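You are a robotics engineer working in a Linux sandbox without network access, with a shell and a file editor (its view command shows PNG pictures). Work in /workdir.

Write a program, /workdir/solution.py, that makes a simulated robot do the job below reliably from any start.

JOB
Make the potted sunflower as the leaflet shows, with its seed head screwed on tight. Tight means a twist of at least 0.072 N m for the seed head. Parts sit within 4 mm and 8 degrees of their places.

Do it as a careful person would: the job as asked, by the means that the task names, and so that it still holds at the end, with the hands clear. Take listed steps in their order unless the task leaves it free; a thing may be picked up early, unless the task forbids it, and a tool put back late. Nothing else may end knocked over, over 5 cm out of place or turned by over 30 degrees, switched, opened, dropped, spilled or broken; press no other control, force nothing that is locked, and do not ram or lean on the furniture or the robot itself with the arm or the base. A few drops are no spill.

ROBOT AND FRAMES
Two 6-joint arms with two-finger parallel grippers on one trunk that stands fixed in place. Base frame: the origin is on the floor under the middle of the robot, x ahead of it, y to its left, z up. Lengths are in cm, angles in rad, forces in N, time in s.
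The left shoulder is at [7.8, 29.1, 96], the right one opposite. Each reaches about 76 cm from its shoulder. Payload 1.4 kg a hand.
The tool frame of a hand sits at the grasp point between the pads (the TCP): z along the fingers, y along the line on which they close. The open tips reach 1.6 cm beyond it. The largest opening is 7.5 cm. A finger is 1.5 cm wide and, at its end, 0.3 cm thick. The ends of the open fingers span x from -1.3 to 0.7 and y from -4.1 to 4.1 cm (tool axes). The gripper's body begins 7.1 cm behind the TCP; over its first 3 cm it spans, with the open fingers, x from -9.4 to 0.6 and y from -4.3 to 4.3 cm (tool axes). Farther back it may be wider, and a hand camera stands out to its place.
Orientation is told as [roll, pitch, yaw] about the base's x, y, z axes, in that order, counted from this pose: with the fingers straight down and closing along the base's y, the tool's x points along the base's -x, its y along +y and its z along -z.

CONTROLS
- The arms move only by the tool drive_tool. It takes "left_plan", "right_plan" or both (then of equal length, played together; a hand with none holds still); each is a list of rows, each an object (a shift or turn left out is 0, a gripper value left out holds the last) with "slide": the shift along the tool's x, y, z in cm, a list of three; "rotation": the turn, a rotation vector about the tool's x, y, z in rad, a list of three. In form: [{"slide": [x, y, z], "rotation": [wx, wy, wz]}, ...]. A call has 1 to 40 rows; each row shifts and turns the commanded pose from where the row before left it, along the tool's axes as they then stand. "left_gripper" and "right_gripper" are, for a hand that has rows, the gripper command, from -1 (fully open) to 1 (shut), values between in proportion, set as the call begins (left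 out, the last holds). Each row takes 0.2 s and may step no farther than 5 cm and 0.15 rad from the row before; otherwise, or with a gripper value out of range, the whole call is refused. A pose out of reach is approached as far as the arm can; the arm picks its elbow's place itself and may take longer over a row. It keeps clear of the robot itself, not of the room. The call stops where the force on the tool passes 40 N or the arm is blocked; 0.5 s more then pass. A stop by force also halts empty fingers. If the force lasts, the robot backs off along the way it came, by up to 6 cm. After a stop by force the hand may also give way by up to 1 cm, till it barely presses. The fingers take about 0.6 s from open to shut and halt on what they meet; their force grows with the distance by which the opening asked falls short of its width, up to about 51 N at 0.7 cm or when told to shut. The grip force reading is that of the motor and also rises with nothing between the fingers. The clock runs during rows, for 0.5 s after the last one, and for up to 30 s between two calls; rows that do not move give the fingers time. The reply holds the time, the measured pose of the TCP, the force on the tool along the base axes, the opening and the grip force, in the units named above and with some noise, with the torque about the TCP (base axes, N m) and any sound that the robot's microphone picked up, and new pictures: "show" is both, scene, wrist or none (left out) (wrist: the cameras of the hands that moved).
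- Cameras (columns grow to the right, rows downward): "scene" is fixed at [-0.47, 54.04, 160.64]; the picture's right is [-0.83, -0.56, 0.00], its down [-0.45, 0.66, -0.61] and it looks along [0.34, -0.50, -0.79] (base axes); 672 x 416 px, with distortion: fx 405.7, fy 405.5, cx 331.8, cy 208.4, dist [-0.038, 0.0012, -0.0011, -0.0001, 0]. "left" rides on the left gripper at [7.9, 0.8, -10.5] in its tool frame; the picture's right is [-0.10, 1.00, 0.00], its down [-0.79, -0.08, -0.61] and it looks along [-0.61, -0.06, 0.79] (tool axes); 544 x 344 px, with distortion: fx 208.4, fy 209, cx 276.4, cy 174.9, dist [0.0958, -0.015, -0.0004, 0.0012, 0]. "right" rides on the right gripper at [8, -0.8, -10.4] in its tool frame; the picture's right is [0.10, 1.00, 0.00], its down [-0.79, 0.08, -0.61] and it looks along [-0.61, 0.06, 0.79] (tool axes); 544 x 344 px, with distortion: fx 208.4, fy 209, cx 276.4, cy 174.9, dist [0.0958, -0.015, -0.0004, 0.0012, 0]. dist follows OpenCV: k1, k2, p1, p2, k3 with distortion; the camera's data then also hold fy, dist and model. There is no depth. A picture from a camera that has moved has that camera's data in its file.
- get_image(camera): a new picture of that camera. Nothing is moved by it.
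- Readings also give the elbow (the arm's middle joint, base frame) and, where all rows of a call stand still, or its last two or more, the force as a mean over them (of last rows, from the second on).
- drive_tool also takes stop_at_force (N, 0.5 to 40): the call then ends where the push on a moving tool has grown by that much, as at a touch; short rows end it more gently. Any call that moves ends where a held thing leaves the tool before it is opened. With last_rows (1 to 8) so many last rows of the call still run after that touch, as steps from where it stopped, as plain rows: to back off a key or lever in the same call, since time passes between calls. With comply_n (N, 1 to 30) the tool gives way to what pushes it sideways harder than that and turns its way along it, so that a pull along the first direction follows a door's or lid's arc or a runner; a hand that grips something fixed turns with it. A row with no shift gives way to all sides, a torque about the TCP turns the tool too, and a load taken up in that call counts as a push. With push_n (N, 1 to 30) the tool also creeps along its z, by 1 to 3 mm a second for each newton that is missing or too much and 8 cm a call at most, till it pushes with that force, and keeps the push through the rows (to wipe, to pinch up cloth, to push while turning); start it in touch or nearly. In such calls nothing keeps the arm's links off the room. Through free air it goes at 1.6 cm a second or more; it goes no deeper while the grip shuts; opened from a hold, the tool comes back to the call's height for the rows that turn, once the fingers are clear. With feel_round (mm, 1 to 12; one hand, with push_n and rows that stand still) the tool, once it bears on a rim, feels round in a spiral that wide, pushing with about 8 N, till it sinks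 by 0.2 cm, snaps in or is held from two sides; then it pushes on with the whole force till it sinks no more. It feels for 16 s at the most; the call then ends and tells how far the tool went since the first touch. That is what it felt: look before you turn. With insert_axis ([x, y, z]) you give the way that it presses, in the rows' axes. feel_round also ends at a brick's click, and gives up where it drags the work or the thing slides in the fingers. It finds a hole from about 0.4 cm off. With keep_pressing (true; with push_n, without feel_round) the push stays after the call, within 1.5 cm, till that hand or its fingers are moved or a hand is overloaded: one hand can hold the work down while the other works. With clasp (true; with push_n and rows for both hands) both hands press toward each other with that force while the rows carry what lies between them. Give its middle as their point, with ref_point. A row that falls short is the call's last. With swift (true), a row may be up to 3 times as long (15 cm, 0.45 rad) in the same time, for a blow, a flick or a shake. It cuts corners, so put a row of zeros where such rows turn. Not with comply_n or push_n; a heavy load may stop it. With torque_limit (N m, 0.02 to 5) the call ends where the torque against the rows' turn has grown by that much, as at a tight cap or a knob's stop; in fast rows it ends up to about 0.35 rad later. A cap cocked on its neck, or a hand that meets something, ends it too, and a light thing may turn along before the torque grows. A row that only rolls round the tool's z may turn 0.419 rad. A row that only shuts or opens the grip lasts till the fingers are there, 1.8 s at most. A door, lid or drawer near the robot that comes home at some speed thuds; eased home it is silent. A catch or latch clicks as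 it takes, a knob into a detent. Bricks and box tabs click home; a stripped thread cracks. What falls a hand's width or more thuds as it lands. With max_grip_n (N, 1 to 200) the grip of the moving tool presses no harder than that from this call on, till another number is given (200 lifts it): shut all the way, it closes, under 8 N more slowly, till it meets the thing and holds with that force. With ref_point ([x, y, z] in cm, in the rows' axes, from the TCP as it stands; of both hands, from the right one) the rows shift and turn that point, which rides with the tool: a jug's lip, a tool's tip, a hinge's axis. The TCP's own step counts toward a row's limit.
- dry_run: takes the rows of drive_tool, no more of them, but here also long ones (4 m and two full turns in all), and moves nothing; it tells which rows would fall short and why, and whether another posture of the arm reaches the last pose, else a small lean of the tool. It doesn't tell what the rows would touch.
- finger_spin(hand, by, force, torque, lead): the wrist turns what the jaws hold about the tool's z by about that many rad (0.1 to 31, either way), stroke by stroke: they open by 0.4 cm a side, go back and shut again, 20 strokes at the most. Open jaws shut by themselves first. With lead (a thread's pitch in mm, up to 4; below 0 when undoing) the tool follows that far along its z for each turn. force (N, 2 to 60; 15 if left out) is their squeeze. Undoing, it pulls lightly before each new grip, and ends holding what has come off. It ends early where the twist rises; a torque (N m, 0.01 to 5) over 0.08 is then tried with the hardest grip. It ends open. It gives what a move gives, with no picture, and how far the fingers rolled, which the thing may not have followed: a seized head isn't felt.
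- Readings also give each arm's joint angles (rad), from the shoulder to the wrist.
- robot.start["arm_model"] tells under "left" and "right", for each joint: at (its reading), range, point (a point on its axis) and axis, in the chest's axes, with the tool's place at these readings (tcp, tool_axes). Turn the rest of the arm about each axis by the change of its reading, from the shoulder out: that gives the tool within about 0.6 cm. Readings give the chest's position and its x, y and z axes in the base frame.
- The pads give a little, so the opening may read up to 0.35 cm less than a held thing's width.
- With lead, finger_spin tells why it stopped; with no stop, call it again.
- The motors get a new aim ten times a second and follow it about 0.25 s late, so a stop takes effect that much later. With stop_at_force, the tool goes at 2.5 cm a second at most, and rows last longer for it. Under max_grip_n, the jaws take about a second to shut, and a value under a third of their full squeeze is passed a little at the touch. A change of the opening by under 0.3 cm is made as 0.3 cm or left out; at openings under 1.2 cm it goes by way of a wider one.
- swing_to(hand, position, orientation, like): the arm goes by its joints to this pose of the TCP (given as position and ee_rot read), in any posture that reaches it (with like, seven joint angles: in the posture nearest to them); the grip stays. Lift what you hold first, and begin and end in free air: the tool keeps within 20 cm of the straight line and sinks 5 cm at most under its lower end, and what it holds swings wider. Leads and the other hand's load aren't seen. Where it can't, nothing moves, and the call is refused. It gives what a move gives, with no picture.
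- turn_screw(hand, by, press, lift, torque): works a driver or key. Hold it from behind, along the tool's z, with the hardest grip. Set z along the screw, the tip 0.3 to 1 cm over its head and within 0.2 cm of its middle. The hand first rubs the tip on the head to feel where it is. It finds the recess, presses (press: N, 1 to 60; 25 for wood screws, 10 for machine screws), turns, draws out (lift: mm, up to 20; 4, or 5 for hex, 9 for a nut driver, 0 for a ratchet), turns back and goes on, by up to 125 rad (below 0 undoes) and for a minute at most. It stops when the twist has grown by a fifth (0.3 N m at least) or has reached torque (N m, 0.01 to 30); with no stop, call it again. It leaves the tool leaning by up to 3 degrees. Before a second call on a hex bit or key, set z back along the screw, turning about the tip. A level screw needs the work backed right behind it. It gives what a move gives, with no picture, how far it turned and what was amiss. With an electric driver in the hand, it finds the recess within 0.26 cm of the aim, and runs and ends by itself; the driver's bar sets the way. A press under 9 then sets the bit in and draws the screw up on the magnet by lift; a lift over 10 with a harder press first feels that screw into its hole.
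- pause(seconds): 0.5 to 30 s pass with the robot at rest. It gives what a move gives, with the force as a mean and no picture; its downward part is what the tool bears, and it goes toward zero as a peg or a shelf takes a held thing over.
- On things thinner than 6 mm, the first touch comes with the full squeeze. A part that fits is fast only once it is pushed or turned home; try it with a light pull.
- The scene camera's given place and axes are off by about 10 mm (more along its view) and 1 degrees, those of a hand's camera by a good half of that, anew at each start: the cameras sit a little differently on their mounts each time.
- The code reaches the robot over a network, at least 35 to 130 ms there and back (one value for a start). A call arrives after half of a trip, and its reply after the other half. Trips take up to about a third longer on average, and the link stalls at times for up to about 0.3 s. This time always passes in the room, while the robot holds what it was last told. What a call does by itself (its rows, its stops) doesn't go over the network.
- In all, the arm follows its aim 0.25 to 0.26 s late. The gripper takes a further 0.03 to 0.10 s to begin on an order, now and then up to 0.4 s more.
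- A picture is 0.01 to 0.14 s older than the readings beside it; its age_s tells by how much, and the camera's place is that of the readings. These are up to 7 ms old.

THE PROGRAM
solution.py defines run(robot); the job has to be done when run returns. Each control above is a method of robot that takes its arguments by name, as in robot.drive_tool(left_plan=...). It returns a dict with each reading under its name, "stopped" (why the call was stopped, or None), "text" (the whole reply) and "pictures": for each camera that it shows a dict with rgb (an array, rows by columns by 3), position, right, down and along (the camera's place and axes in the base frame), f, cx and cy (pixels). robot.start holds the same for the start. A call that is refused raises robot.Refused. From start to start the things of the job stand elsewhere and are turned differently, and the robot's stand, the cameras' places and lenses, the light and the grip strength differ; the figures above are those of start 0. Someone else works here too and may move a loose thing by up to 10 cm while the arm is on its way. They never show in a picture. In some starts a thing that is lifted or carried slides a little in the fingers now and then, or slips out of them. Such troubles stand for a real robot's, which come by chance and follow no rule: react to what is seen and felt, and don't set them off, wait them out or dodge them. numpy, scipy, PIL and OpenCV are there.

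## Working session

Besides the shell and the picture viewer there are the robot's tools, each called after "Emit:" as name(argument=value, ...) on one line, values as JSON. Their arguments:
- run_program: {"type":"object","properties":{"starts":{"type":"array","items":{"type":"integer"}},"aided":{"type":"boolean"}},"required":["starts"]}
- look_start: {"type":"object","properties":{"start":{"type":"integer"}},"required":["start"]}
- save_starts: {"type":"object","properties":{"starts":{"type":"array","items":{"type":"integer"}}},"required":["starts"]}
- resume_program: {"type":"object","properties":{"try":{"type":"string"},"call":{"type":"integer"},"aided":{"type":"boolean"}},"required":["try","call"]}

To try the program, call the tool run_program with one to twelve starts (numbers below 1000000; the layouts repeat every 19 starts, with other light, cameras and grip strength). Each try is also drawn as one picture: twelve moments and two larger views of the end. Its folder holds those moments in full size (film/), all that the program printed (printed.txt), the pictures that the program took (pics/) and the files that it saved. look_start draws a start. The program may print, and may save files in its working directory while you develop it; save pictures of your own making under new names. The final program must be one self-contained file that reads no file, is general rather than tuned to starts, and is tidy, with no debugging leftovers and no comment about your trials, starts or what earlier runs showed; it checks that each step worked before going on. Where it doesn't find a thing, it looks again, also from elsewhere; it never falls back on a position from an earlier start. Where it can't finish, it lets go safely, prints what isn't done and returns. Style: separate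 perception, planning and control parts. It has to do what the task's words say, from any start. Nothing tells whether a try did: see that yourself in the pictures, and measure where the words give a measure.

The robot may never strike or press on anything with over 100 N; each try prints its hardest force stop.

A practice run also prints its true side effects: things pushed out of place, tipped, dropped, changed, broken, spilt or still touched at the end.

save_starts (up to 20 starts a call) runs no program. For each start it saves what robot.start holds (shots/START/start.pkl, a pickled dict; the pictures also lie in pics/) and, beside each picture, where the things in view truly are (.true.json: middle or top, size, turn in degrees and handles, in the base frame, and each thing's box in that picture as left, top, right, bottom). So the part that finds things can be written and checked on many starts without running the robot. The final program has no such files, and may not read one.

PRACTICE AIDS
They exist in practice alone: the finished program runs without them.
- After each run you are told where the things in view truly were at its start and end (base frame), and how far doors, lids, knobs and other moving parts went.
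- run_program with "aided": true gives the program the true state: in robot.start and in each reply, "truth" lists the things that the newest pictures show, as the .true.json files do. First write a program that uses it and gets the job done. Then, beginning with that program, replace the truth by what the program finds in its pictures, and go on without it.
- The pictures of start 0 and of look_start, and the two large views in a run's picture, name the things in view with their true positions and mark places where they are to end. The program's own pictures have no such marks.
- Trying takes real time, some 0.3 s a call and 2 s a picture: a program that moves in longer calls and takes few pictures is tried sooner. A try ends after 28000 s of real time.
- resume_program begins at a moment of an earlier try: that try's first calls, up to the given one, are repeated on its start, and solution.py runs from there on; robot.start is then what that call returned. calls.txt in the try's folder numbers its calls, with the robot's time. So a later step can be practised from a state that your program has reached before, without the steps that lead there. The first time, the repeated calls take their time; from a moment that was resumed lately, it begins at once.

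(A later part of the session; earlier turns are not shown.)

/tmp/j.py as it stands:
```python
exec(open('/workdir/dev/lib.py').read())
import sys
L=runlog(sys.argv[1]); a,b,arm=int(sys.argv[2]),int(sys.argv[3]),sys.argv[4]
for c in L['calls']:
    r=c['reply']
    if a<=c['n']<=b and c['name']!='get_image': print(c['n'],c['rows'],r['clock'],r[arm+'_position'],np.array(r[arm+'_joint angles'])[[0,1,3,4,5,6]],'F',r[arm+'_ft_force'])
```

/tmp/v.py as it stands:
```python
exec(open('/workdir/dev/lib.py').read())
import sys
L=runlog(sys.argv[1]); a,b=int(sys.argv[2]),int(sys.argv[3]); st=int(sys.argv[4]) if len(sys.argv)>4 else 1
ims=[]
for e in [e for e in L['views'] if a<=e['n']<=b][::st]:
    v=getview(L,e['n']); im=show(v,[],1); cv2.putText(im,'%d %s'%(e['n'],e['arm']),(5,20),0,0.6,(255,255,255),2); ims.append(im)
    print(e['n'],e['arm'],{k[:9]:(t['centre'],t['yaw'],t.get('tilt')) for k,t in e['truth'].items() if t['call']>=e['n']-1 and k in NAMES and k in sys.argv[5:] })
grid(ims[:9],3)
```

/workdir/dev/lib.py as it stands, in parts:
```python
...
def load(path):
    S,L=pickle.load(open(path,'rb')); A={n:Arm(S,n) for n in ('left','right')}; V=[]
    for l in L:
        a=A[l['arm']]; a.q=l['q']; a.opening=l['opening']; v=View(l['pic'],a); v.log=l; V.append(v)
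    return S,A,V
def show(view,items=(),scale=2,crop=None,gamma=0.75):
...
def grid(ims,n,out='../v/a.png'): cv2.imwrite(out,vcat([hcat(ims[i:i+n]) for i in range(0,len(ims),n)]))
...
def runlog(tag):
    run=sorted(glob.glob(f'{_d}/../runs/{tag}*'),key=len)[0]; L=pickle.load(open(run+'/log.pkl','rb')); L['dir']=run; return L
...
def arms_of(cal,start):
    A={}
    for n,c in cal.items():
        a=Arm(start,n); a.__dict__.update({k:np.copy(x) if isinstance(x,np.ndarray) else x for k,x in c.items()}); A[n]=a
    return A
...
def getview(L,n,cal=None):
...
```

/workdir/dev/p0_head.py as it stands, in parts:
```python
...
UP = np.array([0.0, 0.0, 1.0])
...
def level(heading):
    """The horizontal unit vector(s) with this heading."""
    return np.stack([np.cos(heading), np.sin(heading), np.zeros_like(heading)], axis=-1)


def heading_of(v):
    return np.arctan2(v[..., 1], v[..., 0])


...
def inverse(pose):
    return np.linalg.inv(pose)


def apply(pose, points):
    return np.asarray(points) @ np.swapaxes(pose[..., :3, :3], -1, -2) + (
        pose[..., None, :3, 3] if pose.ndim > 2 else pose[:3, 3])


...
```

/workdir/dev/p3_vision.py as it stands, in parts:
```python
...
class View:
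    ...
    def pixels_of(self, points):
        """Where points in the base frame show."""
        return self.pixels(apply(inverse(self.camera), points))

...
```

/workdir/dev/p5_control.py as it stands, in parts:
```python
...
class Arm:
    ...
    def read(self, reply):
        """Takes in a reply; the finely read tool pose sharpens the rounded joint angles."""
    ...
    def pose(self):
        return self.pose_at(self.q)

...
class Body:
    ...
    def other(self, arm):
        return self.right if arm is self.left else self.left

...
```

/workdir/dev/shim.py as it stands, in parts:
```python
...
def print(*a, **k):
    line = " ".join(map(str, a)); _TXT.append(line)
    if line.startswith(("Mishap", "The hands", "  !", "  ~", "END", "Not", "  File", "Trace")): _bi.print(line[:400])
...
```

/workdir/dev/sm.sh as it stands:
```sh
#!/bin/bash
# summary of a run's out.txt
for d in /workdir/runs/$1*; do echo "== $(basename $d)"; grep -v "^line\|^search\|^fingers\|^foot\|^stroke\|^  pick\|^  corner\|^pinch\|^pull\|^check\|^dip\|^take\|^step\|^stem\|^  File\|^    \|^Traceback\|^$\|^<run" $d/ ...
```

View /workdir/runs/040_start101/film.png

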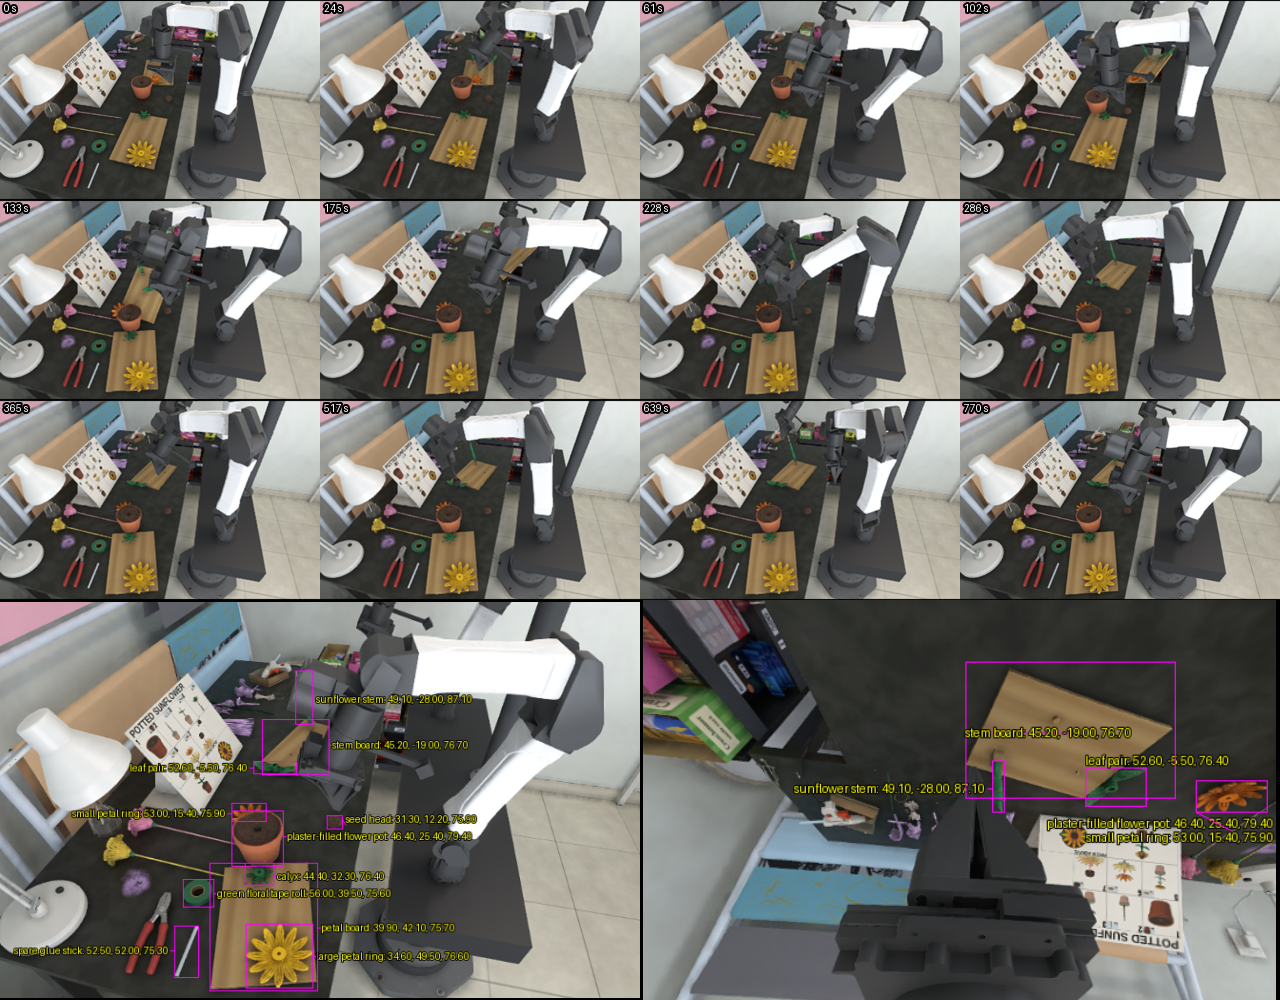

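```bash
cd /workdir/dev; cat > /tmp/lifts.py <<'E'
import pickle,glob,os,numpy as np
np.set_printoptions(precision=2,suppress=True,linewidth=200)
for d in sorted(glob.glob('/workdir/runs/0[234]*')):
    if not os.path.exists(d+'/log.pkl'): continue
    L=pickle.load(open(d+'/log.pkl','rb'))
    C=[c for c in L['calls'] if c['name']=='drive_tool']
    for a,b in zip(C,C[1:]):
        for arm in ('right','left'):
            if a['args'].get(arm+'_gripper')==1.0 and a['args'].get('max_grip_n')==25 and 0.8<a['reply'][arm+'_grip_width']<1.2 and a['reply'][arm+'_position'][2]>83 and a['reply'][arm+'_position'][2]<89:
                A,B=a['reply'],b['reply']; j=lambda r:np.array(r[arm+'_joint angles'])[[0,1,3,4,5,6]]
                print(os.path.basename(d),a['n'],arm[0],np.array(A[arm+'_position']),'d',np.array(B[arm+'_position'])-A[arm+'_position'],'rot',np.array(B[arm+'_ee_rot'])-A[arm+'_ee_rot'],'F',A[arm+'_ft_force'],B[arm+'_ft_force'])
                break
        else: continue
        break
E
python3 /tmp/lifts.py; python3 /tmp/v.py 040_start101 31 42 1 "sunflower stem"
```

```text
024_start0 38 r [ 49.08 -27.87  84.69] d [ 0.08 -0.01  4.81] rot [ 0. -0. -0.] F [-1.6, -0.3, 0.4] [-0.6, -0.6, -1.5]
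024_start2 38 r [ 37.38 -44.21  87.24] d [ 0.12 -0.06  5.32] rot [ 0.01 -0.01 -0.01] F [-2.5, 0.7, 0.7] [0.6, 0.2, -2.2]
024_start3 38 r [ 48.33 -41.09  84.82] d [-0.03  0.    4.67] rot [ 0.  0. -0.] F [-1.6, -0.1, -0.4] [-0.5, -0.4, -1.3]
024_start5 38 r [ 37.4  -39.44  86.39] d [ 0.12 -0.01  5.07] rot [ 0.01 -0.01 -0.01] F [-1.1, 0.8, 0.1] [0.1, 0.1, -1.7]
024_start6 38 r [ 48.83 -29.82  86.88] d [-0.05  0.03  4.88] rot [0. 0. 0.] F [-1.6, 0.1, -0.2] [0.7, -0.6, -0.9]
025_start0 39 r [ 49.42 -27.92  84.69] d [-0.04 -0.02  4.63] rot [-0.    0.01  0.  ] F [-1.4, 0.0, 0.4] [-0.9, 0.2, -1.9]
025_start1 39 r [ 54.04 -24.76  85.28] d [-0.01 -0.01  4.39] rot [ 0.    0.01 -0.  ] F [-1.5, -0.2, -0.7] [0.0, 0.0, -1.6]
025_start2 39 r [ 37.76 -44.65  87.43] d [ 0.   -0.06  5.3 ] rot [ 0.01 -0.01 -0.  ] F [-2.2, 1.3, 0.2] [0.4, -0.2, -1.6]
025_start3 39 r [ 48.43 -41.5   84.92] d [-0.14  0.08  4.67] rot [-0.    0.01  0.  ] F [-2.0, -0.3, -0.7] [-1.1, 0.3, -0.9]
026_start0 39 r [ 49.5  -28.03  84.53] d [0.11 0.   4.63] rot [0. 0. 0.] F [-2.2, -0.5, 0.0] [-0.3, -0.1, -1.3]
026_start1 39 r [ 54.1  -24.77  85.2 ] d [-0.19  0.12  4.38] rot [ 0.    0.02 -0.  ] F [-2.1, -0.6, 0.0] [0.0, -0.1, -1.6]
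026_start2 39 r [ 37.57 -44.52  87.26] d [ 0.14 -0.02  5.32] rot [ 0.01 -0.01 -0.01] F [-2.4, 1.3, 1.5] [-0.5, 1.0, -1.6]
026_start3 39 r [ 48.38 -41.06  84.82] d [-0.16  0.08  4.65] rot [ 0.    0.01 -0.  ] F [-2.1, -0.3, 0.0] [-0.2, 0.3, -1.6]
028_start1 46 r [ 54.24 -24.75  85.23] d [-0.15 -0.01  4.25] rot [ 0.    0.02 -0.  ] F [-2.4, -0.2, 0.1] [-0.4, 0.4, -1.4]
028_start15 46 r [ 40.18 -41.5   86.55] d [0.   0.1  5.06] rot [ 0. -0.  0.] F [-2.0, 1.8, -0.2] [-0.6, -1.3, -1.1]
028_start17 46 r [ 52.29 -31.42  86.79] d [-0.45  0.03  4.37] rot [ 0.01  0.02 -0.01] F [-1.9, -0.2, 0.1] [0.9, -0.5, -1.9]
028_start18 46 r [ 43.63 -33.04  87.22] d [0.04 0.02 5.12] rot [ 0.   -0.01 -0.  ] F [-1.3, -0.2, -1.0] [0.2, 0.6, -1.9]
028_start8 46 r [ 38.36 -36.64  85.47] d [ 0.3  -0.06  5.29] rot [ 0.01 -0.01 -0.01] F [-2.4, 0.6, -0.5] [-0.6, 0.7, -1.4]
029_start20 46 r [ 53.92 -24.84  85.12] d [-0.05 -0.03  4.42] rot [ 0.    0.02 -0.  ] F [-1.8, -0.7, -0.3] [-0.5, -0.1, -0.5]
029_start31 46 r [ 45.92 -33.17  86.17] d [-0.01 -0.05  4.75] rot [-0.01  0.01  0.01] F [-0.6, -0.7, 0.4] [0.3, 0.1, -1.3]
029_start34 46 r [ 40.09 -41.6   86.84] d [-0.11  0.09  4.93] rot [-0.  0.  0.] F [-2.0, 2.0, 0.4] [0.1, 0.4, -1.3]
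029_start5 46 r [ 37.6  -39.7   86.66] d [ 0.05 -0.16  5.25] rot [ 0.01 -0.   -0.01] F [-1.9, -0.2, 1.0] [0.5, -0.5, -1.3]
029_start7 46 r [ 50.64 -36.76  87.1 ] d [-0.3   0.14  4.54] rot [ 0.01  0.02 -0.01] F [-1.7, 0.6, -0.3] [0.1, 0.2, -1.7]
030_start20 65 r [ 53.89 -24.81  85.06] d [-0.28  0.09  4.46] rot [0.   0.01 0.  ] F [-1.6, -1.1, 0.3] [-0.2, -0.2, -1.7]
030_start4 37 r [ 40.69 -28.29  86.27] d [ 0.09 -0.01  4.84] rot [ 0.01  0.   -0.  ] F [0.9, 0.1, 0.5] [-0.4, -0.3, -2.0]
030_start5 45 r [ 37.59 -39.55  86.43] d [-0.1  -0.03  4.87] rot [-0.01  0.    0.01] F [0.5, 0.5, 0.4] [-0.5, 0.3, -2.0]
030_start7 45 r [ 51.06 -36.81  87.21] d [-0.25  0.11  4.48] rot [ 0.02  0.01 -0.02] F [-2.3, -0.6, 0.7] [-0.5, -0.6, -0.5]
031_start38 45 r [ 49.48 -27.95  84.83] d [ 0.02 -0.01  4.6 ] rot [0. 0. 0.] F [-0.7, 0.3, 0.5] [0.6, -0.1, -2.1]
031_start41 45 r [ 48.57 -41.07  85.13] d [-0.03  0.07  4.78] rot [ 0.    0.01 -0.  ] F [-1.7, 0.4, 0.6] [-0.9, -0.3, -1.1]
031_start44 36 r [ 49.05 -29.96  86.62] d [-0.12  0.08  4.67] rot [ 0.    0.01 -0.  ] F [-2.6, -0.6, 0.0] [-0.4, -0.4, -0.7]
031_start47 45 r [ 48.78 -28.88  86.78] d [-0.1   0.06  4.76] rot [ 0.01  0.   -0.  ] F [-2.1, 0.2, 1.1] [-0.8, -0.4, -1.0]
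031_start48 45 r [ 54.08 -39.14  86.33] d [-0.1   0.    4.45] rot [-0.01  0.01  0.01] F [-2.6, 0.5, 0.1] [-0.4, -0.1, -1.6]
031_start49 45 r [ 35.28 -47.37  85.8 ] d [0.13 0.07 4.84] rot [-0.    0.01  0.  ] F [-2.5, -0.1, 0.4] [-0.3, -0.4, -2.2]
032_start38 45 r [ 49.56 -28.12  84.89] d [0.21 0.   4.57] rot [-0.  0.  0.] F [-1.3, 0.1, 0.5] [-0.5, 0.5, -1.3]
032_start47 45 r [ 48.54 -28.87  86.62] d [-0.12  0.05  4.72] rot [ 0.  0. -0.] F [-2.4, -0.3, 0.3] [-0.4, -0.7, -1.8]
032_start49 45 r [ 35.49 -46.92  85.77] d [-0.04  0.22  4.85] rot [ 0.02  0.01 -0.01] F [-1.3, -0.3, 1.5] [0.4, 0.3, -1.4]
032_start51 46 r [ 51.26 -20.43  86.59] d [-0.13 -0.08  4.6 ] rot [-0.01  0.01  0.01] F [-1.7, -0.5, 0.6] [-0.6, 0.2, -1.5]
032_start52 45 r [ 52.16 -33.05  86.65] d [-0.22  0.03  4.41] rot [ 0.02  0.02 -0.01] F [-1.6, -0.7, -0.3] [-0.1, 1.4, -1.3]
032_start54 45 r [ 46.75 -36.8   86.03] d [-0.03  0.05  4.84] rot [ 0.  0. -0.] F [-1.8, 0.9, 0.5] [0.5, -0.4, -1.6]
033_start57 45 r [ 49.26 -27.89  85.03] d [ 0.18 -0.03  4.97] rot [ 0.  0. -0.] F [-0.9, -0.7, 1.1] [0.1, 0.4, -1.6]
033_start60 45 r [ 48.56 -41.12  85.15] d [-0.01  0.06  4.61] rot [ 0.01  0.01 -0.01] F [-1.3, 0.5, 0.5] [0.8, -0.5, -1.8]
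033_start62 45 r [ 37.66 -39.47  86.33] d [-0.08  0.    4.91] rot [-0.01  0.    0.01] F [-1.3, 0.3, -0.5] [0.5, -0.1, -0.5]
033_start63 36 r [ 48.88 -30.02  86.87] d [-0.11  0.09  4.59] rot [ 0.01  0.01 -0.01] F [-1.9, -0.1, 0.1] [0.0, 0.0, -1.1]
039_start60 45 r [ 48.57 -41.18  85.18] d [-0.02  0.05  4.66] rot [-0.  0. -0.] F [-2.1, 1.1, 0.2] [-1.2, -0.5, -1.6]
039_start63 36 r [ 48.67 -30.1   86.69] d [-0.12  0.07  4.72] rot [ 0.    0.01 -0.  ] F [-2.1, 0.7, 0.4] [-0.1, -0.6, -1.3]
039_start65 45 r [ 37.93 -36.19  85.77] d [0.08 0.05 5.03] rot [-0.    0.    0.01] F [-0.5, -0.5, 0.7] [0.2, -1.0, -1.6]
039_start68 73 r [ 35.   -47.2   85.74] d [-0.1   0.02  4.84] rot [-0.  0.  0.] F [1.1, 0.5, -0.3] [-0.1, 0.7, -1.1]
039_start70 45 r [ 51.32 -20.42  86.35] d [-0.17 -0.14  4.51] rot [-0.01  0.01  0.01] F [-1.4, 0.0, 1.0] [-0.5, 0.2, -0.3]
040_start100 45 r [ 37.54 -39.28  86.59] d [ 0.05 -0.04  4.94] rot [-0.  0.  0.] F [1.8, 1.1, 0.2] [0.2, -0.3, -2.2]
040_start101 36 r [ 49.02 -29.88  86.63] d [-0.88 -0.17  3.38] rot [ 0.01  0.05 -0.02] F [-2.9, 0.1, -0.5] [1.4, -0.7, -5.0]
040_start102 45 r [ 50.85 -36.67  86.99] d [-0.4   0.07  4.6 ] rot [ 0.02  0.01 -0.01] F [-2.4, -0.5, -0.8] [-0.1, 0.0, -2.1]
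040_start103 45 r [ 37.63 -36.36  85.77] d [ 0.23 -0.02  4.95] rot [ 0. -0. -0.] F [0.5, 1.2, -0.2] [-0.3, 1.1, -1.9]
040_start104 45 r [ 48.47 -28.78  86.64] d [-0.15  0.04  4.72] rot [ 0.01  0.01 -0.  ] F [-2.0, -0.4, 1.5] [0.2, -1.0, -0.6]
040_start105 45 r [ 53.51 -39.08  86.46] d [-0.21  0.05  4.34] rot [-0.01  0.02  0.  ] F [-2.2, 0.6, -0.2] [-0.4, 0.6, -1.7]
040_start106 45 r [ 35.06 -47.42  85.58] d [-0.06  0.07  4.8 ] rot [-0.01  0.    0.01] F [-1.2, 0.4, 1.3] [0.4, -0.1, -0.9]
040_start107 45 r [ 46.35 -33.1   85.7 ] d [-0.29  0.08  4.83] rot [ 0.02  0.01 -0.01] F [-2.1, 0.4, -0.3] [-0.9, -0.2, -0.8]
31 right {'sunflower': ([49.2, -29.8, 85.6], -81.0, 0)}
33 right {'sunflower': ([49.2, -29.8, 85.6], -81.0, 0)}
35 right {'sunflower': ([49.4, -29.7, 85.6], -81.0, 1)}
37 right {'sunflower': ([49.4, -29.6, 85.6], -83.0, 2)}
41 left {'sunflower': ([47.2, -7.2, 95.4], -82.0, 25)}
42 right {'sunflower': ([47.2, -7.2, 95.4], -82.0, 25)}
```

View /workdir/v/a.png

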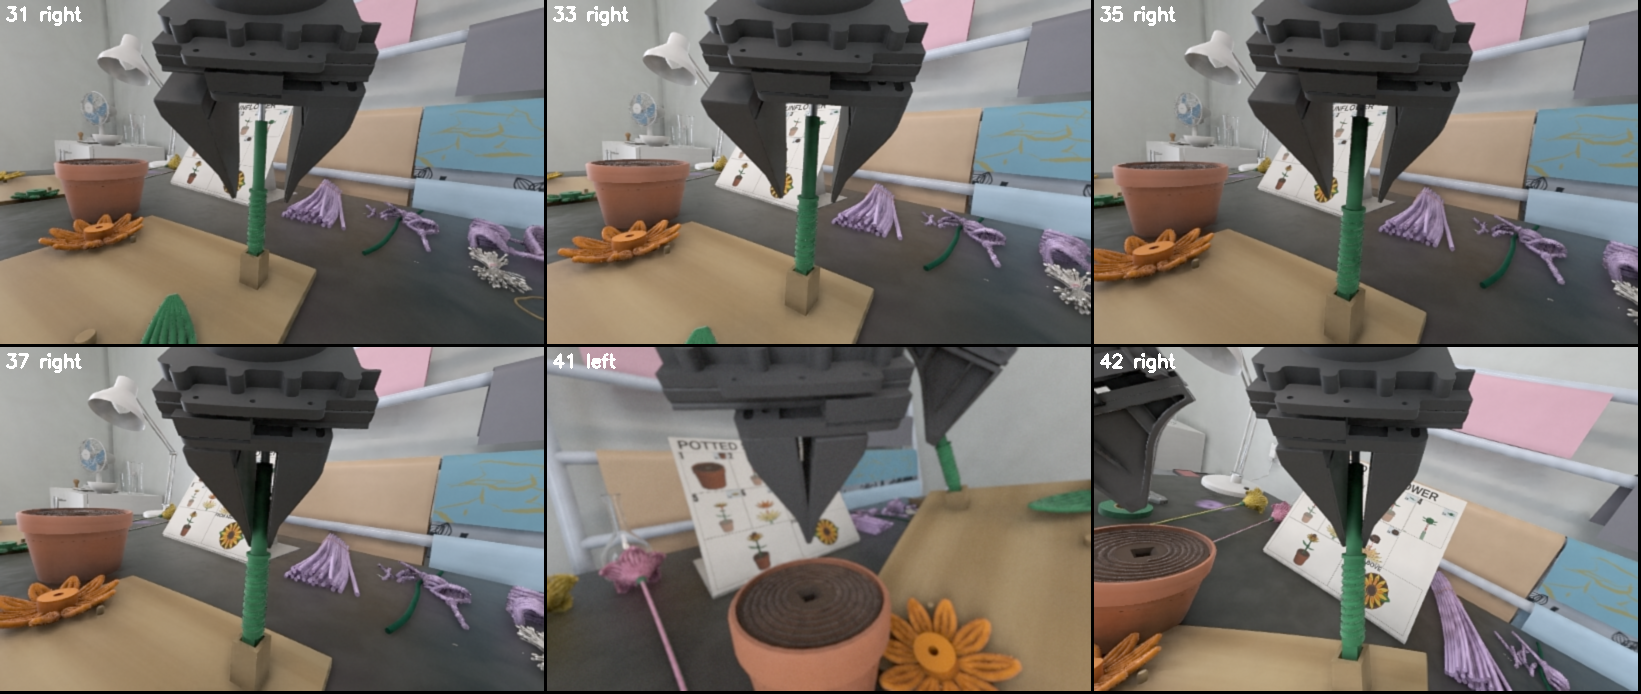

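```bash
cd /workdir/dev; cat > /tmp/lifts2.py <<'E'
import pickle,glob,os,numpy as np
np.set_printoptions(precision=2,suppress=True,linewidth=200)
for d in sorted(glob.glob('/workdir/runs/03[123]*')+glob.glob('/workdir/runs/040*')):
    if not os.path.exists(d+'/log.pkl'): continue
    L=pickle.load(open(d+'/log.pkl','rb'))
    C=[c for c in L['calls'] if c['name']=='drive_tool']
    for a,b in zip(C,C[1:]):
        arm='right'
        if a['args'].get(arm+'_gripper')==1.0 and a['args'].get('max_grip_n')==25 and 0.8<a['reply'][arm+'_grip_width']<1.2 and 83<a['reply'][arm+'_position'][2]<89:
            n=a['n']; out=[]
            for v in L['views']:
                if n-6<=v['n']<=n+1:
                    t=v['truth'].get('sunflower stem'); bd=v['truth'].get('stem board')
                    if t: out.append('%s %d %d'%(t['centre'][:2],t['yaw'],t['tilt']))
            f=[f for f in L['fits'] if f['at']==n+1][0]; f0=[f for f in L['fits'] if f['at']==n-1][0]
            print(os.path.basename(d)[:3],os.path.basename(d)[9:],*out,'| seen',f0['found']['STEM'][0][:2,2],f['found']['STEM'][0][:2,2],'M',a['reply'][arm+'_moment'],b['reply'][arm+'_moment'])
            break
E
python3 /tmp/lifts2.py; python3 /tmp/j.py 040_start101 30 39 right
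```

```text
031 38 [49.2, -27.7] -81 0 [49.2, -27.7] -81 0 [49.3, -27.7] -81 0 [49.3, -27.6] -81 1 | seen [0.01 0.  ] [0.01 0.01] M [0.01, 0.02, -0.05] [0.03, -0.01, 0.0]
031 41 [48.1, -41.5] -100 0 [48.1, -41.5] -100 0 [48.3, -41.5] -100 1 [48.3, -41.4] -101 1 | seen [ 0. -0.] [0. 0.] M [0.0, -0.03, 0.04] [-0.01, -0.03, 0.03]
031 44 [49.2, -29.8] -81 0 [49.2, -29.8] -81 0 [49.4, -29.7] -81 2 [49.5, -29.7] -81 2 | seen [0. 0.] [0.01 0.  ] M [0.02, 0.04, 0.01] [-0.03, -0.04, -0.01]
031 47 [48.5, -28.8] -102 0 [48.5, -28.8] -102 0 [48.7, -28.7] -102 1 [48.8, -28.9] -102 2 | seen [ 0.01 -0.01] [ 0.01 -0.01] M [0.03, 0.04, -0.01] [-0.01, -0.04, 0.02]
031 48 [54.0, -38.9] -74 0 [54.0, -38.9] -74 0 [54.2, -39.1] -74 2 [54.3, -39.0] -74 2 | seen [ 0.   -0.01] [ 0. -0.] M [0.02, -0.04, -0.02] [0.01, -0.02, -0.01]
031 49 [35.0, -47.5] -93 0 [35.0, -47.5] -93 0 [35.0, -47.7] -93 1 [35.2, -47.7] -94 2 | seen [-0.01 -0.01] [ 0. -0.] M [0.02, 0.04, 0.01] [-0.02, -0.01, 0.0]
032 38 [49.2, -27.7] -81 0 [49.2, -27.7] -81 0 [49.3, -27.8] -81 1 [49.4, -27.7] -81 1 | seen [0. 0.] [0. 0.] M [0.02, 0.02, -0.06] [0.04, -0.04, -0.03]
032 47 [48.5, -28.8] -102 0 [48.5, -28.8] -102 0 [48.6, -28.8] -102 1 [48.7, -28.8] -102 2 | seen [ 0.01 -0.01] [ 0.01 -0.01] M [0.03, 0.0, 0.04] [-0.01, -0.03, 0.0]
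032 49 [35.0, -47.5] -93 0 [35.0, -47.5] -93 0 [35.1, -47.5] -93 0 [35.2, -47.6] -94 2 | seen [-0.    0.01] [0.   0.01] M [0.03, 0.04, 0.02] [0.02, -0.01, -0.04]
032 51 [51.4, -20.6] -90 0 [51.4, -20.6] -90 0 [51.4, -20.6] -90 0 [51.4, -20.6] -90 0 | seen [0.   0.01] [0.   0.01] M [0.05, -0.01, -0.03] [0.02, -0.02, -0.02]
032 52 [51.8, -33.0] -114 0 [51.8, -33.0] -114 0 [51.9, -33.0] -114 0 [52.0, -33.1] -114 1 | seen [-0.01  0.01] [-0. -0.] M [0.01, -0.03, 0.05] [-0.01, -0.04, -0.02]
032 54 [46.7, -36.8] -84 0 [46.7, -36.8] -84 0 [46.9, -36.7] -84 1 [47.0, -36.7] -84 2 | seen [ 0. -0.] [ 0. -0.] M [0.01, 0.04, 0.03] [-0.02, -0.05, 0.01]
033 57 [49.2, -27.7] -81 0 [49.2, -27.7] -81 0 [49.2, -27.7] -81 0 [49.3, -27.6] -81 0 | seen [0. 0.] [0. 0.] M [-0.02, -0.01, -0.04] [-0.02, -0.01, -0.02]
033 60 [48.1, -41.5] -100 0 [48.1, -41.5] -100 0 [48.3, -41.5] -100 1 [48.4, -41.5] -101 1 | seen [0. 0.] [0. 0.] M [0.03, -0.02, 0.03] [-0.01, -0.02, 0.01]
033 62 [38.0, -39.6] -83 0 [38.0, -39.6] -83 0 [38.0, -39.8] -83 1 [38.1, -39.8] -83 1 | seen [-0.01 -0.  ] [-0. -0.] M [0.02, 0.02, 0.0] [-0.01, -0.05, 0.0]
033 63 [49.2, -29.8] -81 0 [49.2, -29.8] -81 0 [49.2, -29.8] -81 0 [49.2, -29.8] -81 0 | seen [-0.01  0.01] [-0.01  0.01] M [0.01, 0.02, 0.0] [-0.01, 0.01, 0.01]
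040 100 [38.0, -39.6] -83 0 [38.0, -39.6] -83 0 [38.0, -39.6] -83 0 [38.0, -39.7] -83 1 | seen [-0.01 -0.  ] [-0.01 -0.  ] M [0.01, -0.05, -0.01] [-0.01, -0.04, -0.01]
040 101 [49.2, -29.8] -81 0 [49.2, -29.8] -81 0 [49.4, -29.7] -81 1 [49.4, -29.6] -83 2 | seen [-0.    0.01] [-0.    0.01] M [0.0, -0.01, 0.03] [-0.21, -0.21, 0.03]
040 102 [50.9, -36.4] -99 0 [50.9, -36.4] -99 0 [51.1, -36.3] -99 2 [51.1, -36.2] -99 2 | seen [ 0.01 -0.  ] [ 0. -0.] M [0.0, 0.03, 0.04] [-0.01, -0.02, 0.0]
040 103 [37.8, -36.5] -90 0 [37.8, -36.5] -90 0 [37.8, -36.5] -90 0 [37.7, -36.5] -90 0 | seen [-0.01 -0.01] [-0.01 -0.01] M [-0.02, -0.04, -0.01] [0.0, -0.01, 0.03]
040 104 [48.5, -28.8] -102 0 [48.5, -28.8] -102 0 [48.6, -28.7] -102 1 [48.6, -28.7] -102 1 | seen [ 0. -0.] [ 0. -0.] M [0.02, -0.01, -0.01] [-0.01, -0.02, -0.01]
040 105 [54.0, -38.9] -74 0 [54.0, -38.9] -74 0 [54.0, -38.9] -74 0 [54.0, -39.0] -74 0 | seen [ 0. -0.] [-0. -0.] M [0.04, -0.02, -0.04] [-0.02, -0.02, 0.04]
040 106 [35.0, -47.5] -93 0 [35.0, -47.5] -93 0 [35.0, -47.8] -93 2 [35.0, -47.9] -93 3 | seen [-0.01 -0.  ] [-0.01 -0.  ] M [0.0, 0.0, 0.0] [-0.01, -0.02, -0.02]
040 107 [46.1, -33.2] -84 0 [46.1, -33.2] -84 0 [46.4, -33.1] -84 2 [46.4, -33.0] -84 2 | seen [0. 0.] [0. 0.] M [-0.01, 0.03, -0.01] [0.03, -0.03, 0.03]
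30 17 68.4 [45.38, -33.25, 86.52] [-0.271  0.253  2.162  0.138  0.969 -0.586] F [0.2, 0.6, 0.2]
32 8 70.8 [47.28, -31.06, 86.43] [-0.201  0.293  2.128  0.084  0.995 -0.527] F [-1.7, 0.7, 0.7]
34 5 72.6 [49.0, -29.87, 86.71] [-0.159  0.33   2.073  0.073  1.019 -0.489] F [-2.6, 1.1, 0.6]
36 4 75.4 [49.02, -29.88, 86.63] [-0.159  0.332  2.072  0.073  1.025 -0.485] F [-2.9, 0.1, -0.5]
38 12 78.7 [48.14, -30.05, 90.01] [-0.155  0.26   1.984  0.284  1.051 -0.489] F [1.4, -0.7, -5.0]
39 21 83.7 [46.64, -6.14, 95.92] [0.628 0.375 1.562 0.578 1.897 0.169] F [-4.1, -13.3, 2.9]
```

```bash
cd /workdir/dev; cat > /tmp/lifts3.py <<'E'
exec(open('/workdir/dev/lib.py').read())
np.set_printoptions(precision=2,suppress=True,linewidth=200)
for d in sorted(glob.glob('/workdir/runs/03[123]*')+glob.glob('/workdir/runs/040*')):
    L=pickle.load(open(d+'/log.pkl','rb'))
    C=[c for c in L['calls'] if c['name']=='drive_tool']
    for a,b in zip(C,C[1:]):
        arm='right'
        if a['args'].get(arm+'_gripper')==1.0 and a['args'].get('max_grip_n')==25 and 0.8<a['reply'][arm+'_grip_width']<1.2 and 83<a['reply'][arm+'_position'][2]<89:
            n=a['n']; V=[v for v in L['views'] if n-6<=v['n']<=n+1]; T=[v['truth']['sunflower stem'] for v in V]
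            v=[v for v in L['views'] if v['n']>n+1][0]
            if 'right' not in v['held']: break
            H=v['held']['right'][1]
            A=arms_of(V[-2]['arms'],L['start'])['right']; P=A.pose; h=level(heading_of(P[:3,2]))
            print(os.path.basename(d)[:3],os.path.basename(d)[9:],'pitch %.2f'%np.arccos(-P[2,2]),'tip',apply(H,[0,0,19.6]),'pushed %.2f %.2f'%tuple((np.array(t['centre'])-T[0]['centre'])@h for t in T[-2:]),T[-2]['tilt'],T[-1]['tilt'],'q4 %.2f'%A.q[3], 'corner',apply(inverse(H),[0.6,0,1.6]))
            break
E
python3 /tmp/lifts3.py; cat > /tmp/c.py <<'E'
exec(open('/workdir/dev/lib.py').read())
L=runlog('040_start100'); ims=[]
V=[v for v in L['views'] if v['held'] and v['arm']=='left'][:1]
L2=runlog('040_start107'); V2=[v for v in L2['views'] if v['held'] and v['arm']=='left'][:1]
L3=runlog('040_start102'); V3=[v for v in L3['views'] if v['held'] and v['arm']=='left'][:1]
for L,e in ((L,V[0]),(L2,V2[0]),(L3,V3[0])):
    v=getview(L,e['n']); P=v.other.pose@e['held']['right'][1]; c=v.pixels_of(apply(P,15*UP))
    ims.append(show(v,[],3,(c[0]-90,c[1]-110,c[0]+90,c[1]+110),0.6))
grid(ims,3)
E
python3 /tmp/c.py
```

```text
031 38 pitch 0.80 tip [-6.67  0.15 -6.08] pushed 0.09 0.06 0 1 q4 0.11 corner [-0.23 -0.45  9.03]
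031 41 pitch 0.80 tip [-6.7  -0.05 -6.21] pushed 0.20 0.21 1 1 q4 0.06 corner [ 0.19 -0.57  8.93]
031 44 pitch 0.80 tip [-6.95 -0.06 -5.88] pushed 0.22 0.30 2 2 q4 0.08 corner [ 0.03 -0.17  8.97]
031 47 pitch 0.80 tip [-6.53 -0.11 -6.17] pushed 0.22 0.18 1 2 q4 0.05 corner [ 0.47 -0.52  9.08]
031 48 pitch 0.81 tip [-6.77 -0.02 -5.94] pushed 0.28 0.30 2 2 q4 0.04 corner [-0.27 -0.27  9.06]
031 49 pitch 0.80 tip [-6.83  0.03 -5.97] pushed 0.20 0.21 1 2 q4 0.51 corner [-0.31 -0.08  9.  ]
032 38 pitch 0.80 tip [-6.65  0.04 -6.15] pushed 0.14 0.17 1 1 q4 0.22 corner [-0.32 -0.41  9.  ]
032 47 pitch 0.80 tip [-6.76 -0.06 -5.84] pushed 0.08 0.16 1 2 q4 0.04 corner [ 0.17 -0.21  9.14]
032 49 pitch 0.81 tip [-6.83  0.03 -5.84] pushed 0.09 0.13 0 2 q4 0.48 corner [ 0.05 -0.25  9.09]
032 51 pitch 0.81 tip [-6.68  0.01 -6.  ] pushed 0.00 0.00 0 0 q4 0.00 corner [-0.08 -0.46  9.08]
032 52 pitch 0.81 tip [-6.5  -0.07 -5.87] pushed 0.10 0.16 0 1 q4 -0.02 corner [ 0.25 -0.39  9.31]
032 54 pitch 0.80 tip [-6.93 -0.09 -6.  ] pushed 0.22 0.31 1 2 q4 0.09 corner [ 0.06 -0.25  8.91]
033 57 pitch 0.80 tip [-6.76  0.08 -5.75] pushed 0.00 0.06 0 0 q4 0.12 corner [-0.08 -0.21  9.21]
033 62 pitch 0.81 tip [-6.82 -0.02 -5.81] pushed 0.19 0.22 1 1 q4 0.43 corner [-0.2  -0.03  9.11]
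040 100 pitch 0.81 tip [-6.88 -0.06 -5.74] pushed 0.00 0.10 0 1 q4 0.45 corner [-0.09 -0.03  9.12]
040 101 pitch 0.81 tip [-6.94 -0.04 -5.93] pushed 0.22 0.28 1 2 q4 0.07 corner [ 0.07 -0.23  8.94]
040 102 pitch 0.80 tip [-7.04  0.07 -5.95] pushed 0.22 0.27 2 2 q4 0.04 corner [ 0.05 -0.1   8.86]
040 103 pitch 0.81 tip [-6.85 -0.02 -5.88] pushed 0.00 -0.04 0 0 q4 0.52 corner [-0.29 -0.1   9.05]
040 104 pitch 0.80 tip [-6.94  0.03 -5.95] pushed 0.14 0.14 1 1 q4 0.03 corner [ 0.13 -0.13  8.93]
040 105 pitch 0.80 tip [-6.94 -0.02 -5.87] pushed 0.00 0.04 0 0 q4 -0.04 corner [-0.04 -0.04  8.99]
040 106 pitch 0.80 tip [-6.79 -0.06 -5.81] pushed 0.30 0.40 2 3 q4 0.51 corner [-0.24 -0.04  9.14]
040 107 pitch 0.79 tip [-7.04  0.01 -5.93] pushed 0.29 0.36 2 2 q4 0.24 corner [ 0.02 -0.06  8.88]
```

View /workdir/v/a.png

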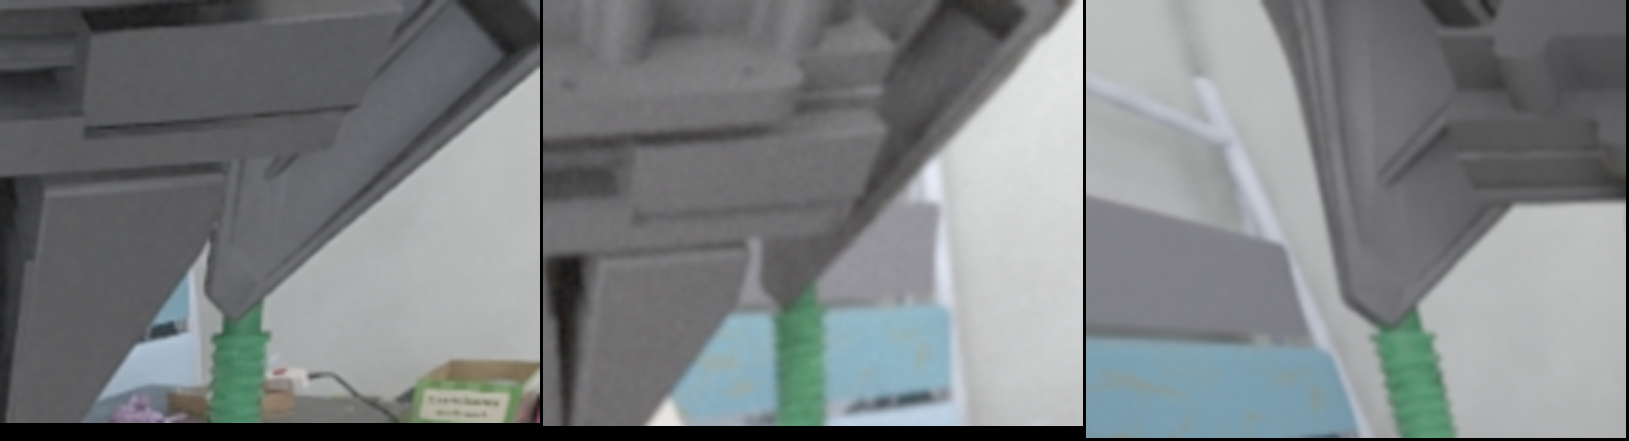

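```bash
cd /workdir/dev; ./sm.sh 040 | grep -v "^tight\|^END"; for s in 102 104 107; do echo; grep -n -B6 -A12 "^Mishap" ../runs/040_start$s/out.txt | cut -c1-160; done; grep "^search" ../runs/040_start101/out.txt | tail -12
```

```text
== 040_start100
  wide 178 0.55 0.56
dips 7 lines 40 22 73 122 159 202 245 289 416 416 
== 040_start101
  wide 42 0.0 0.03
Mishap: the plant, or what is held, is not where it should be.
  wide 60 0.0 0.0
Mishap: the plant, or what is held, is not where it should be.
Mishap: the stem could not be carried to its seat as it was held.
Mishap: the stem is nowhere to be seen.
Mishap: the stem is nowhere to be seen.
Mishap: the stem is nowhere to be seen.
Mishap: the stem is nowhere to be seen.
Mishap: the stem is nowhere to be seen.
dips 0 lines 0 22 
== 040_start102
  ! 225 stopped in row 9 (left hand): the held thing left the tool; the commanded pose is now the measured one []
  ~ 225 heard: thud
Mishap: a part slipped out of the left hand.
  wide 491 0.51 0.8
dips 7 lines 57 22 87 169 212 294 341 392 542 542 
== 040_start103
aside large petal ring left -0.9892278811475017 2.699999217435735 [36.63 30.48 75.8 ] [-0.  0.  1.]
dips 7 lines 48 22 94 137 190 254 302 354 485 485 
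== 040_start104
Mishap: the seed head is not where it was.
dips 7 lines 45 22 82 135 169 236 285 353 480 480 
== 040_start105
  wide 200 0.52 0.49
  wide 240 0.49 0.49
dips 7 lines 45 22 82 145 186 249 298 336 464 464 
== 040_start106
dips 7 lines 43 22 78 137 192 237 272 344 475 475 
== 040_start107
Mishap: the small petal ring is not where it was.
aside seed head left 2.9296836989649853 2.2710755018236677 [39.39 36.13 76.58] [-0.2  -0.37  0.91]
dips 7 lines 59 22 113 182 221 277 349 443 583 583 

90-line 217 [-0.08  0.1 ] 1.54 [0.   0.01 0.  ]
91-line 219 [-0.07  0.08] 0.8 [ 0.01 -0.01  0.  ]
92-  pick 3 [-0.11 -0.14  0.13] [-1.2  0.3  1.1]
93-  corner [ 0.07 -0.01  0.99] 2.46
94-  ! 225 stopped in row 9 (left hand): the held thing left the tool; the commanded pose is now the measured one []
95-  ~ 225 heard: thud
96:Mishap: a part slipped out of the left hand.
97-search pot [42.7 -0.1 74.9] 0.01 0.82
98-search large petal ring [48.7 36.  75.6] 0.03 0.73
99-search large petal ring [48.8 36.  75.5] 0.03 0.73
100-search large petal ring [48.8 36.  75.6] 0.03 0.74
101-search large petal ring [48.8 36.  75.6] 0.03 0.72
102-search large petal ring [48.7 36.  75.6] 0.03 0.72
103-search large petal ring [48.8 36.  75.6] 0.03 0.73
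104-take large petal ring left 6.1 0.6
105-line 249 [1.61 0.27] 4.52 [ 0.   -0.01 -0.01]
106-line 251 [ 0.11 -0.03] 1.39 [-0.  0.  0.]
107-  pick 2 [0.06 0.05 0.15] [-1.9 -0.9  1.9]
108-  corner [0.22 0.04 0.92] 2.38

96-line 267 [0.1  0.02] 0.82 [ 0.01 -0.01  0.  ]
97-line 272 [-0.05  0.  ] 0.85 [0.01 0.   0.  ]
98-dip 19.6 [ 0.02 -0.03 18.54] [-0.7 -1.5 -1.3]
99-check small petal ring -0.02 0.006
100-step 5 done: call 285 clock [433.2] cpu 5
101-take seed head left 6.0 0.5
102:Mishap: the seed head is not where it was.
103-search pot [39.4  3.5 74.8] 0.01 0.79
104-search seed head [34.  13.7 74.8] 0.08 0.78
105-search seed head [34.  13.7 74.7] 0.11 0.79
106-search seed head [67.3 56.  75.6] 0.39 0.4
107-search seed head [68.1 56.2 75.1] 0.32 0.35
108-search seed head [67.6 56.2 75.4] 0.37 0.35
109-search seed head [67.5 56.  75.4] 0.44 0.35
110-search seed head [67.6 56.1 75.4] 0.36 0.36
111-search seed head [68.  55.7 75.6] 0.22 0.37
112-take seed head left 5.6 0.6
113-line 309 [ 2.01 -1.2 ] 4.24 [-0.01 -0.02 -0.01]
114-line 311 [-0.07  0.23] 1.19 [-0.01  0.    0.01]

89-line 258 [ 0.1  -0.03] 0.46 [ 0.   -0.01 -0.  ]
90-line 265 [ 0.   -0.03] 0.27 [ 0.   -0.01 -0.  ]
91-dip 19.6 [-0.04 -0.01 18.94] [-0.5  0.8 -0.7]
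92-check large petal ring 0.06 0.01
93-step 4 done: call 277 clock [423.1] cpu 5
94-take small petal ring right 6.1 0.6
95:Mishap: the small petal ring is not where it was.
96-search pot [40.6  0.8 75. ] 0.01 0.83
97-search small petal ring [ 38.8 -21.   75.8] 0.02 0.88
98-take small petal ring right 5.7 0.6
99-line 301 [1.74 0.31] 4.46 [ 0.01 -0.01  0.01]
100-line 303 [-0.01  0.02] 1.31 [0.01 0.   0.  ]
101-  pick 2 [-0.02 -0.05  0.2 ] [-3.1 -2.3  7.6]
102-  corner [0.09 0.02 0.94] 2.5
103-line 313 [-0.18  0.07] 2.03 [ 0.   -0.02  0.  ]
104-line 317 [-0.16  0.12] 0.55 [ 0.02 -0.04  0.  ]
105-line 321 [-0.07  0.05] 0.49 [ 0.01 -0.04  0.  ]
106-line 327 [ 0.   -0.09] 0.75 [ 0.01 -0.04  0.  ]
107-line 337 [0.03 0.03] 0.89 [ 0.01 -0.04  0.  ]
search fallen stem [47.3 -4.9 76.8] 1.61 0.41
search fallen stem [60.4 -7.7 75.2] 1.4 0.4
search stem [ 48.1 -29.   76. ] 0.06 0.41
search stem [ 51.7 -27.7  75.9] 0.01 0.31
search fallen stem [47.4 -4.7 76.5] 1.59 0.3
search fallen stem [60.3 -7.4 75.7] 1.43 0.4
search stem [ 48.1 -29.   76. ] 0.06 0.41
search stem [ 51.7 -27.7  75.9] 0.01 0.31
search fallen stem [60.7 -7.4 75.7] 1.46 0.33
search stem [ 48.1 -29.   76. ] 0.06 0.41
search stem [ 51.3 -27.7  76. ] 0.01 0.32
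search fallen stem [60.3 -7.5 75.4] 1.4 0.31
```

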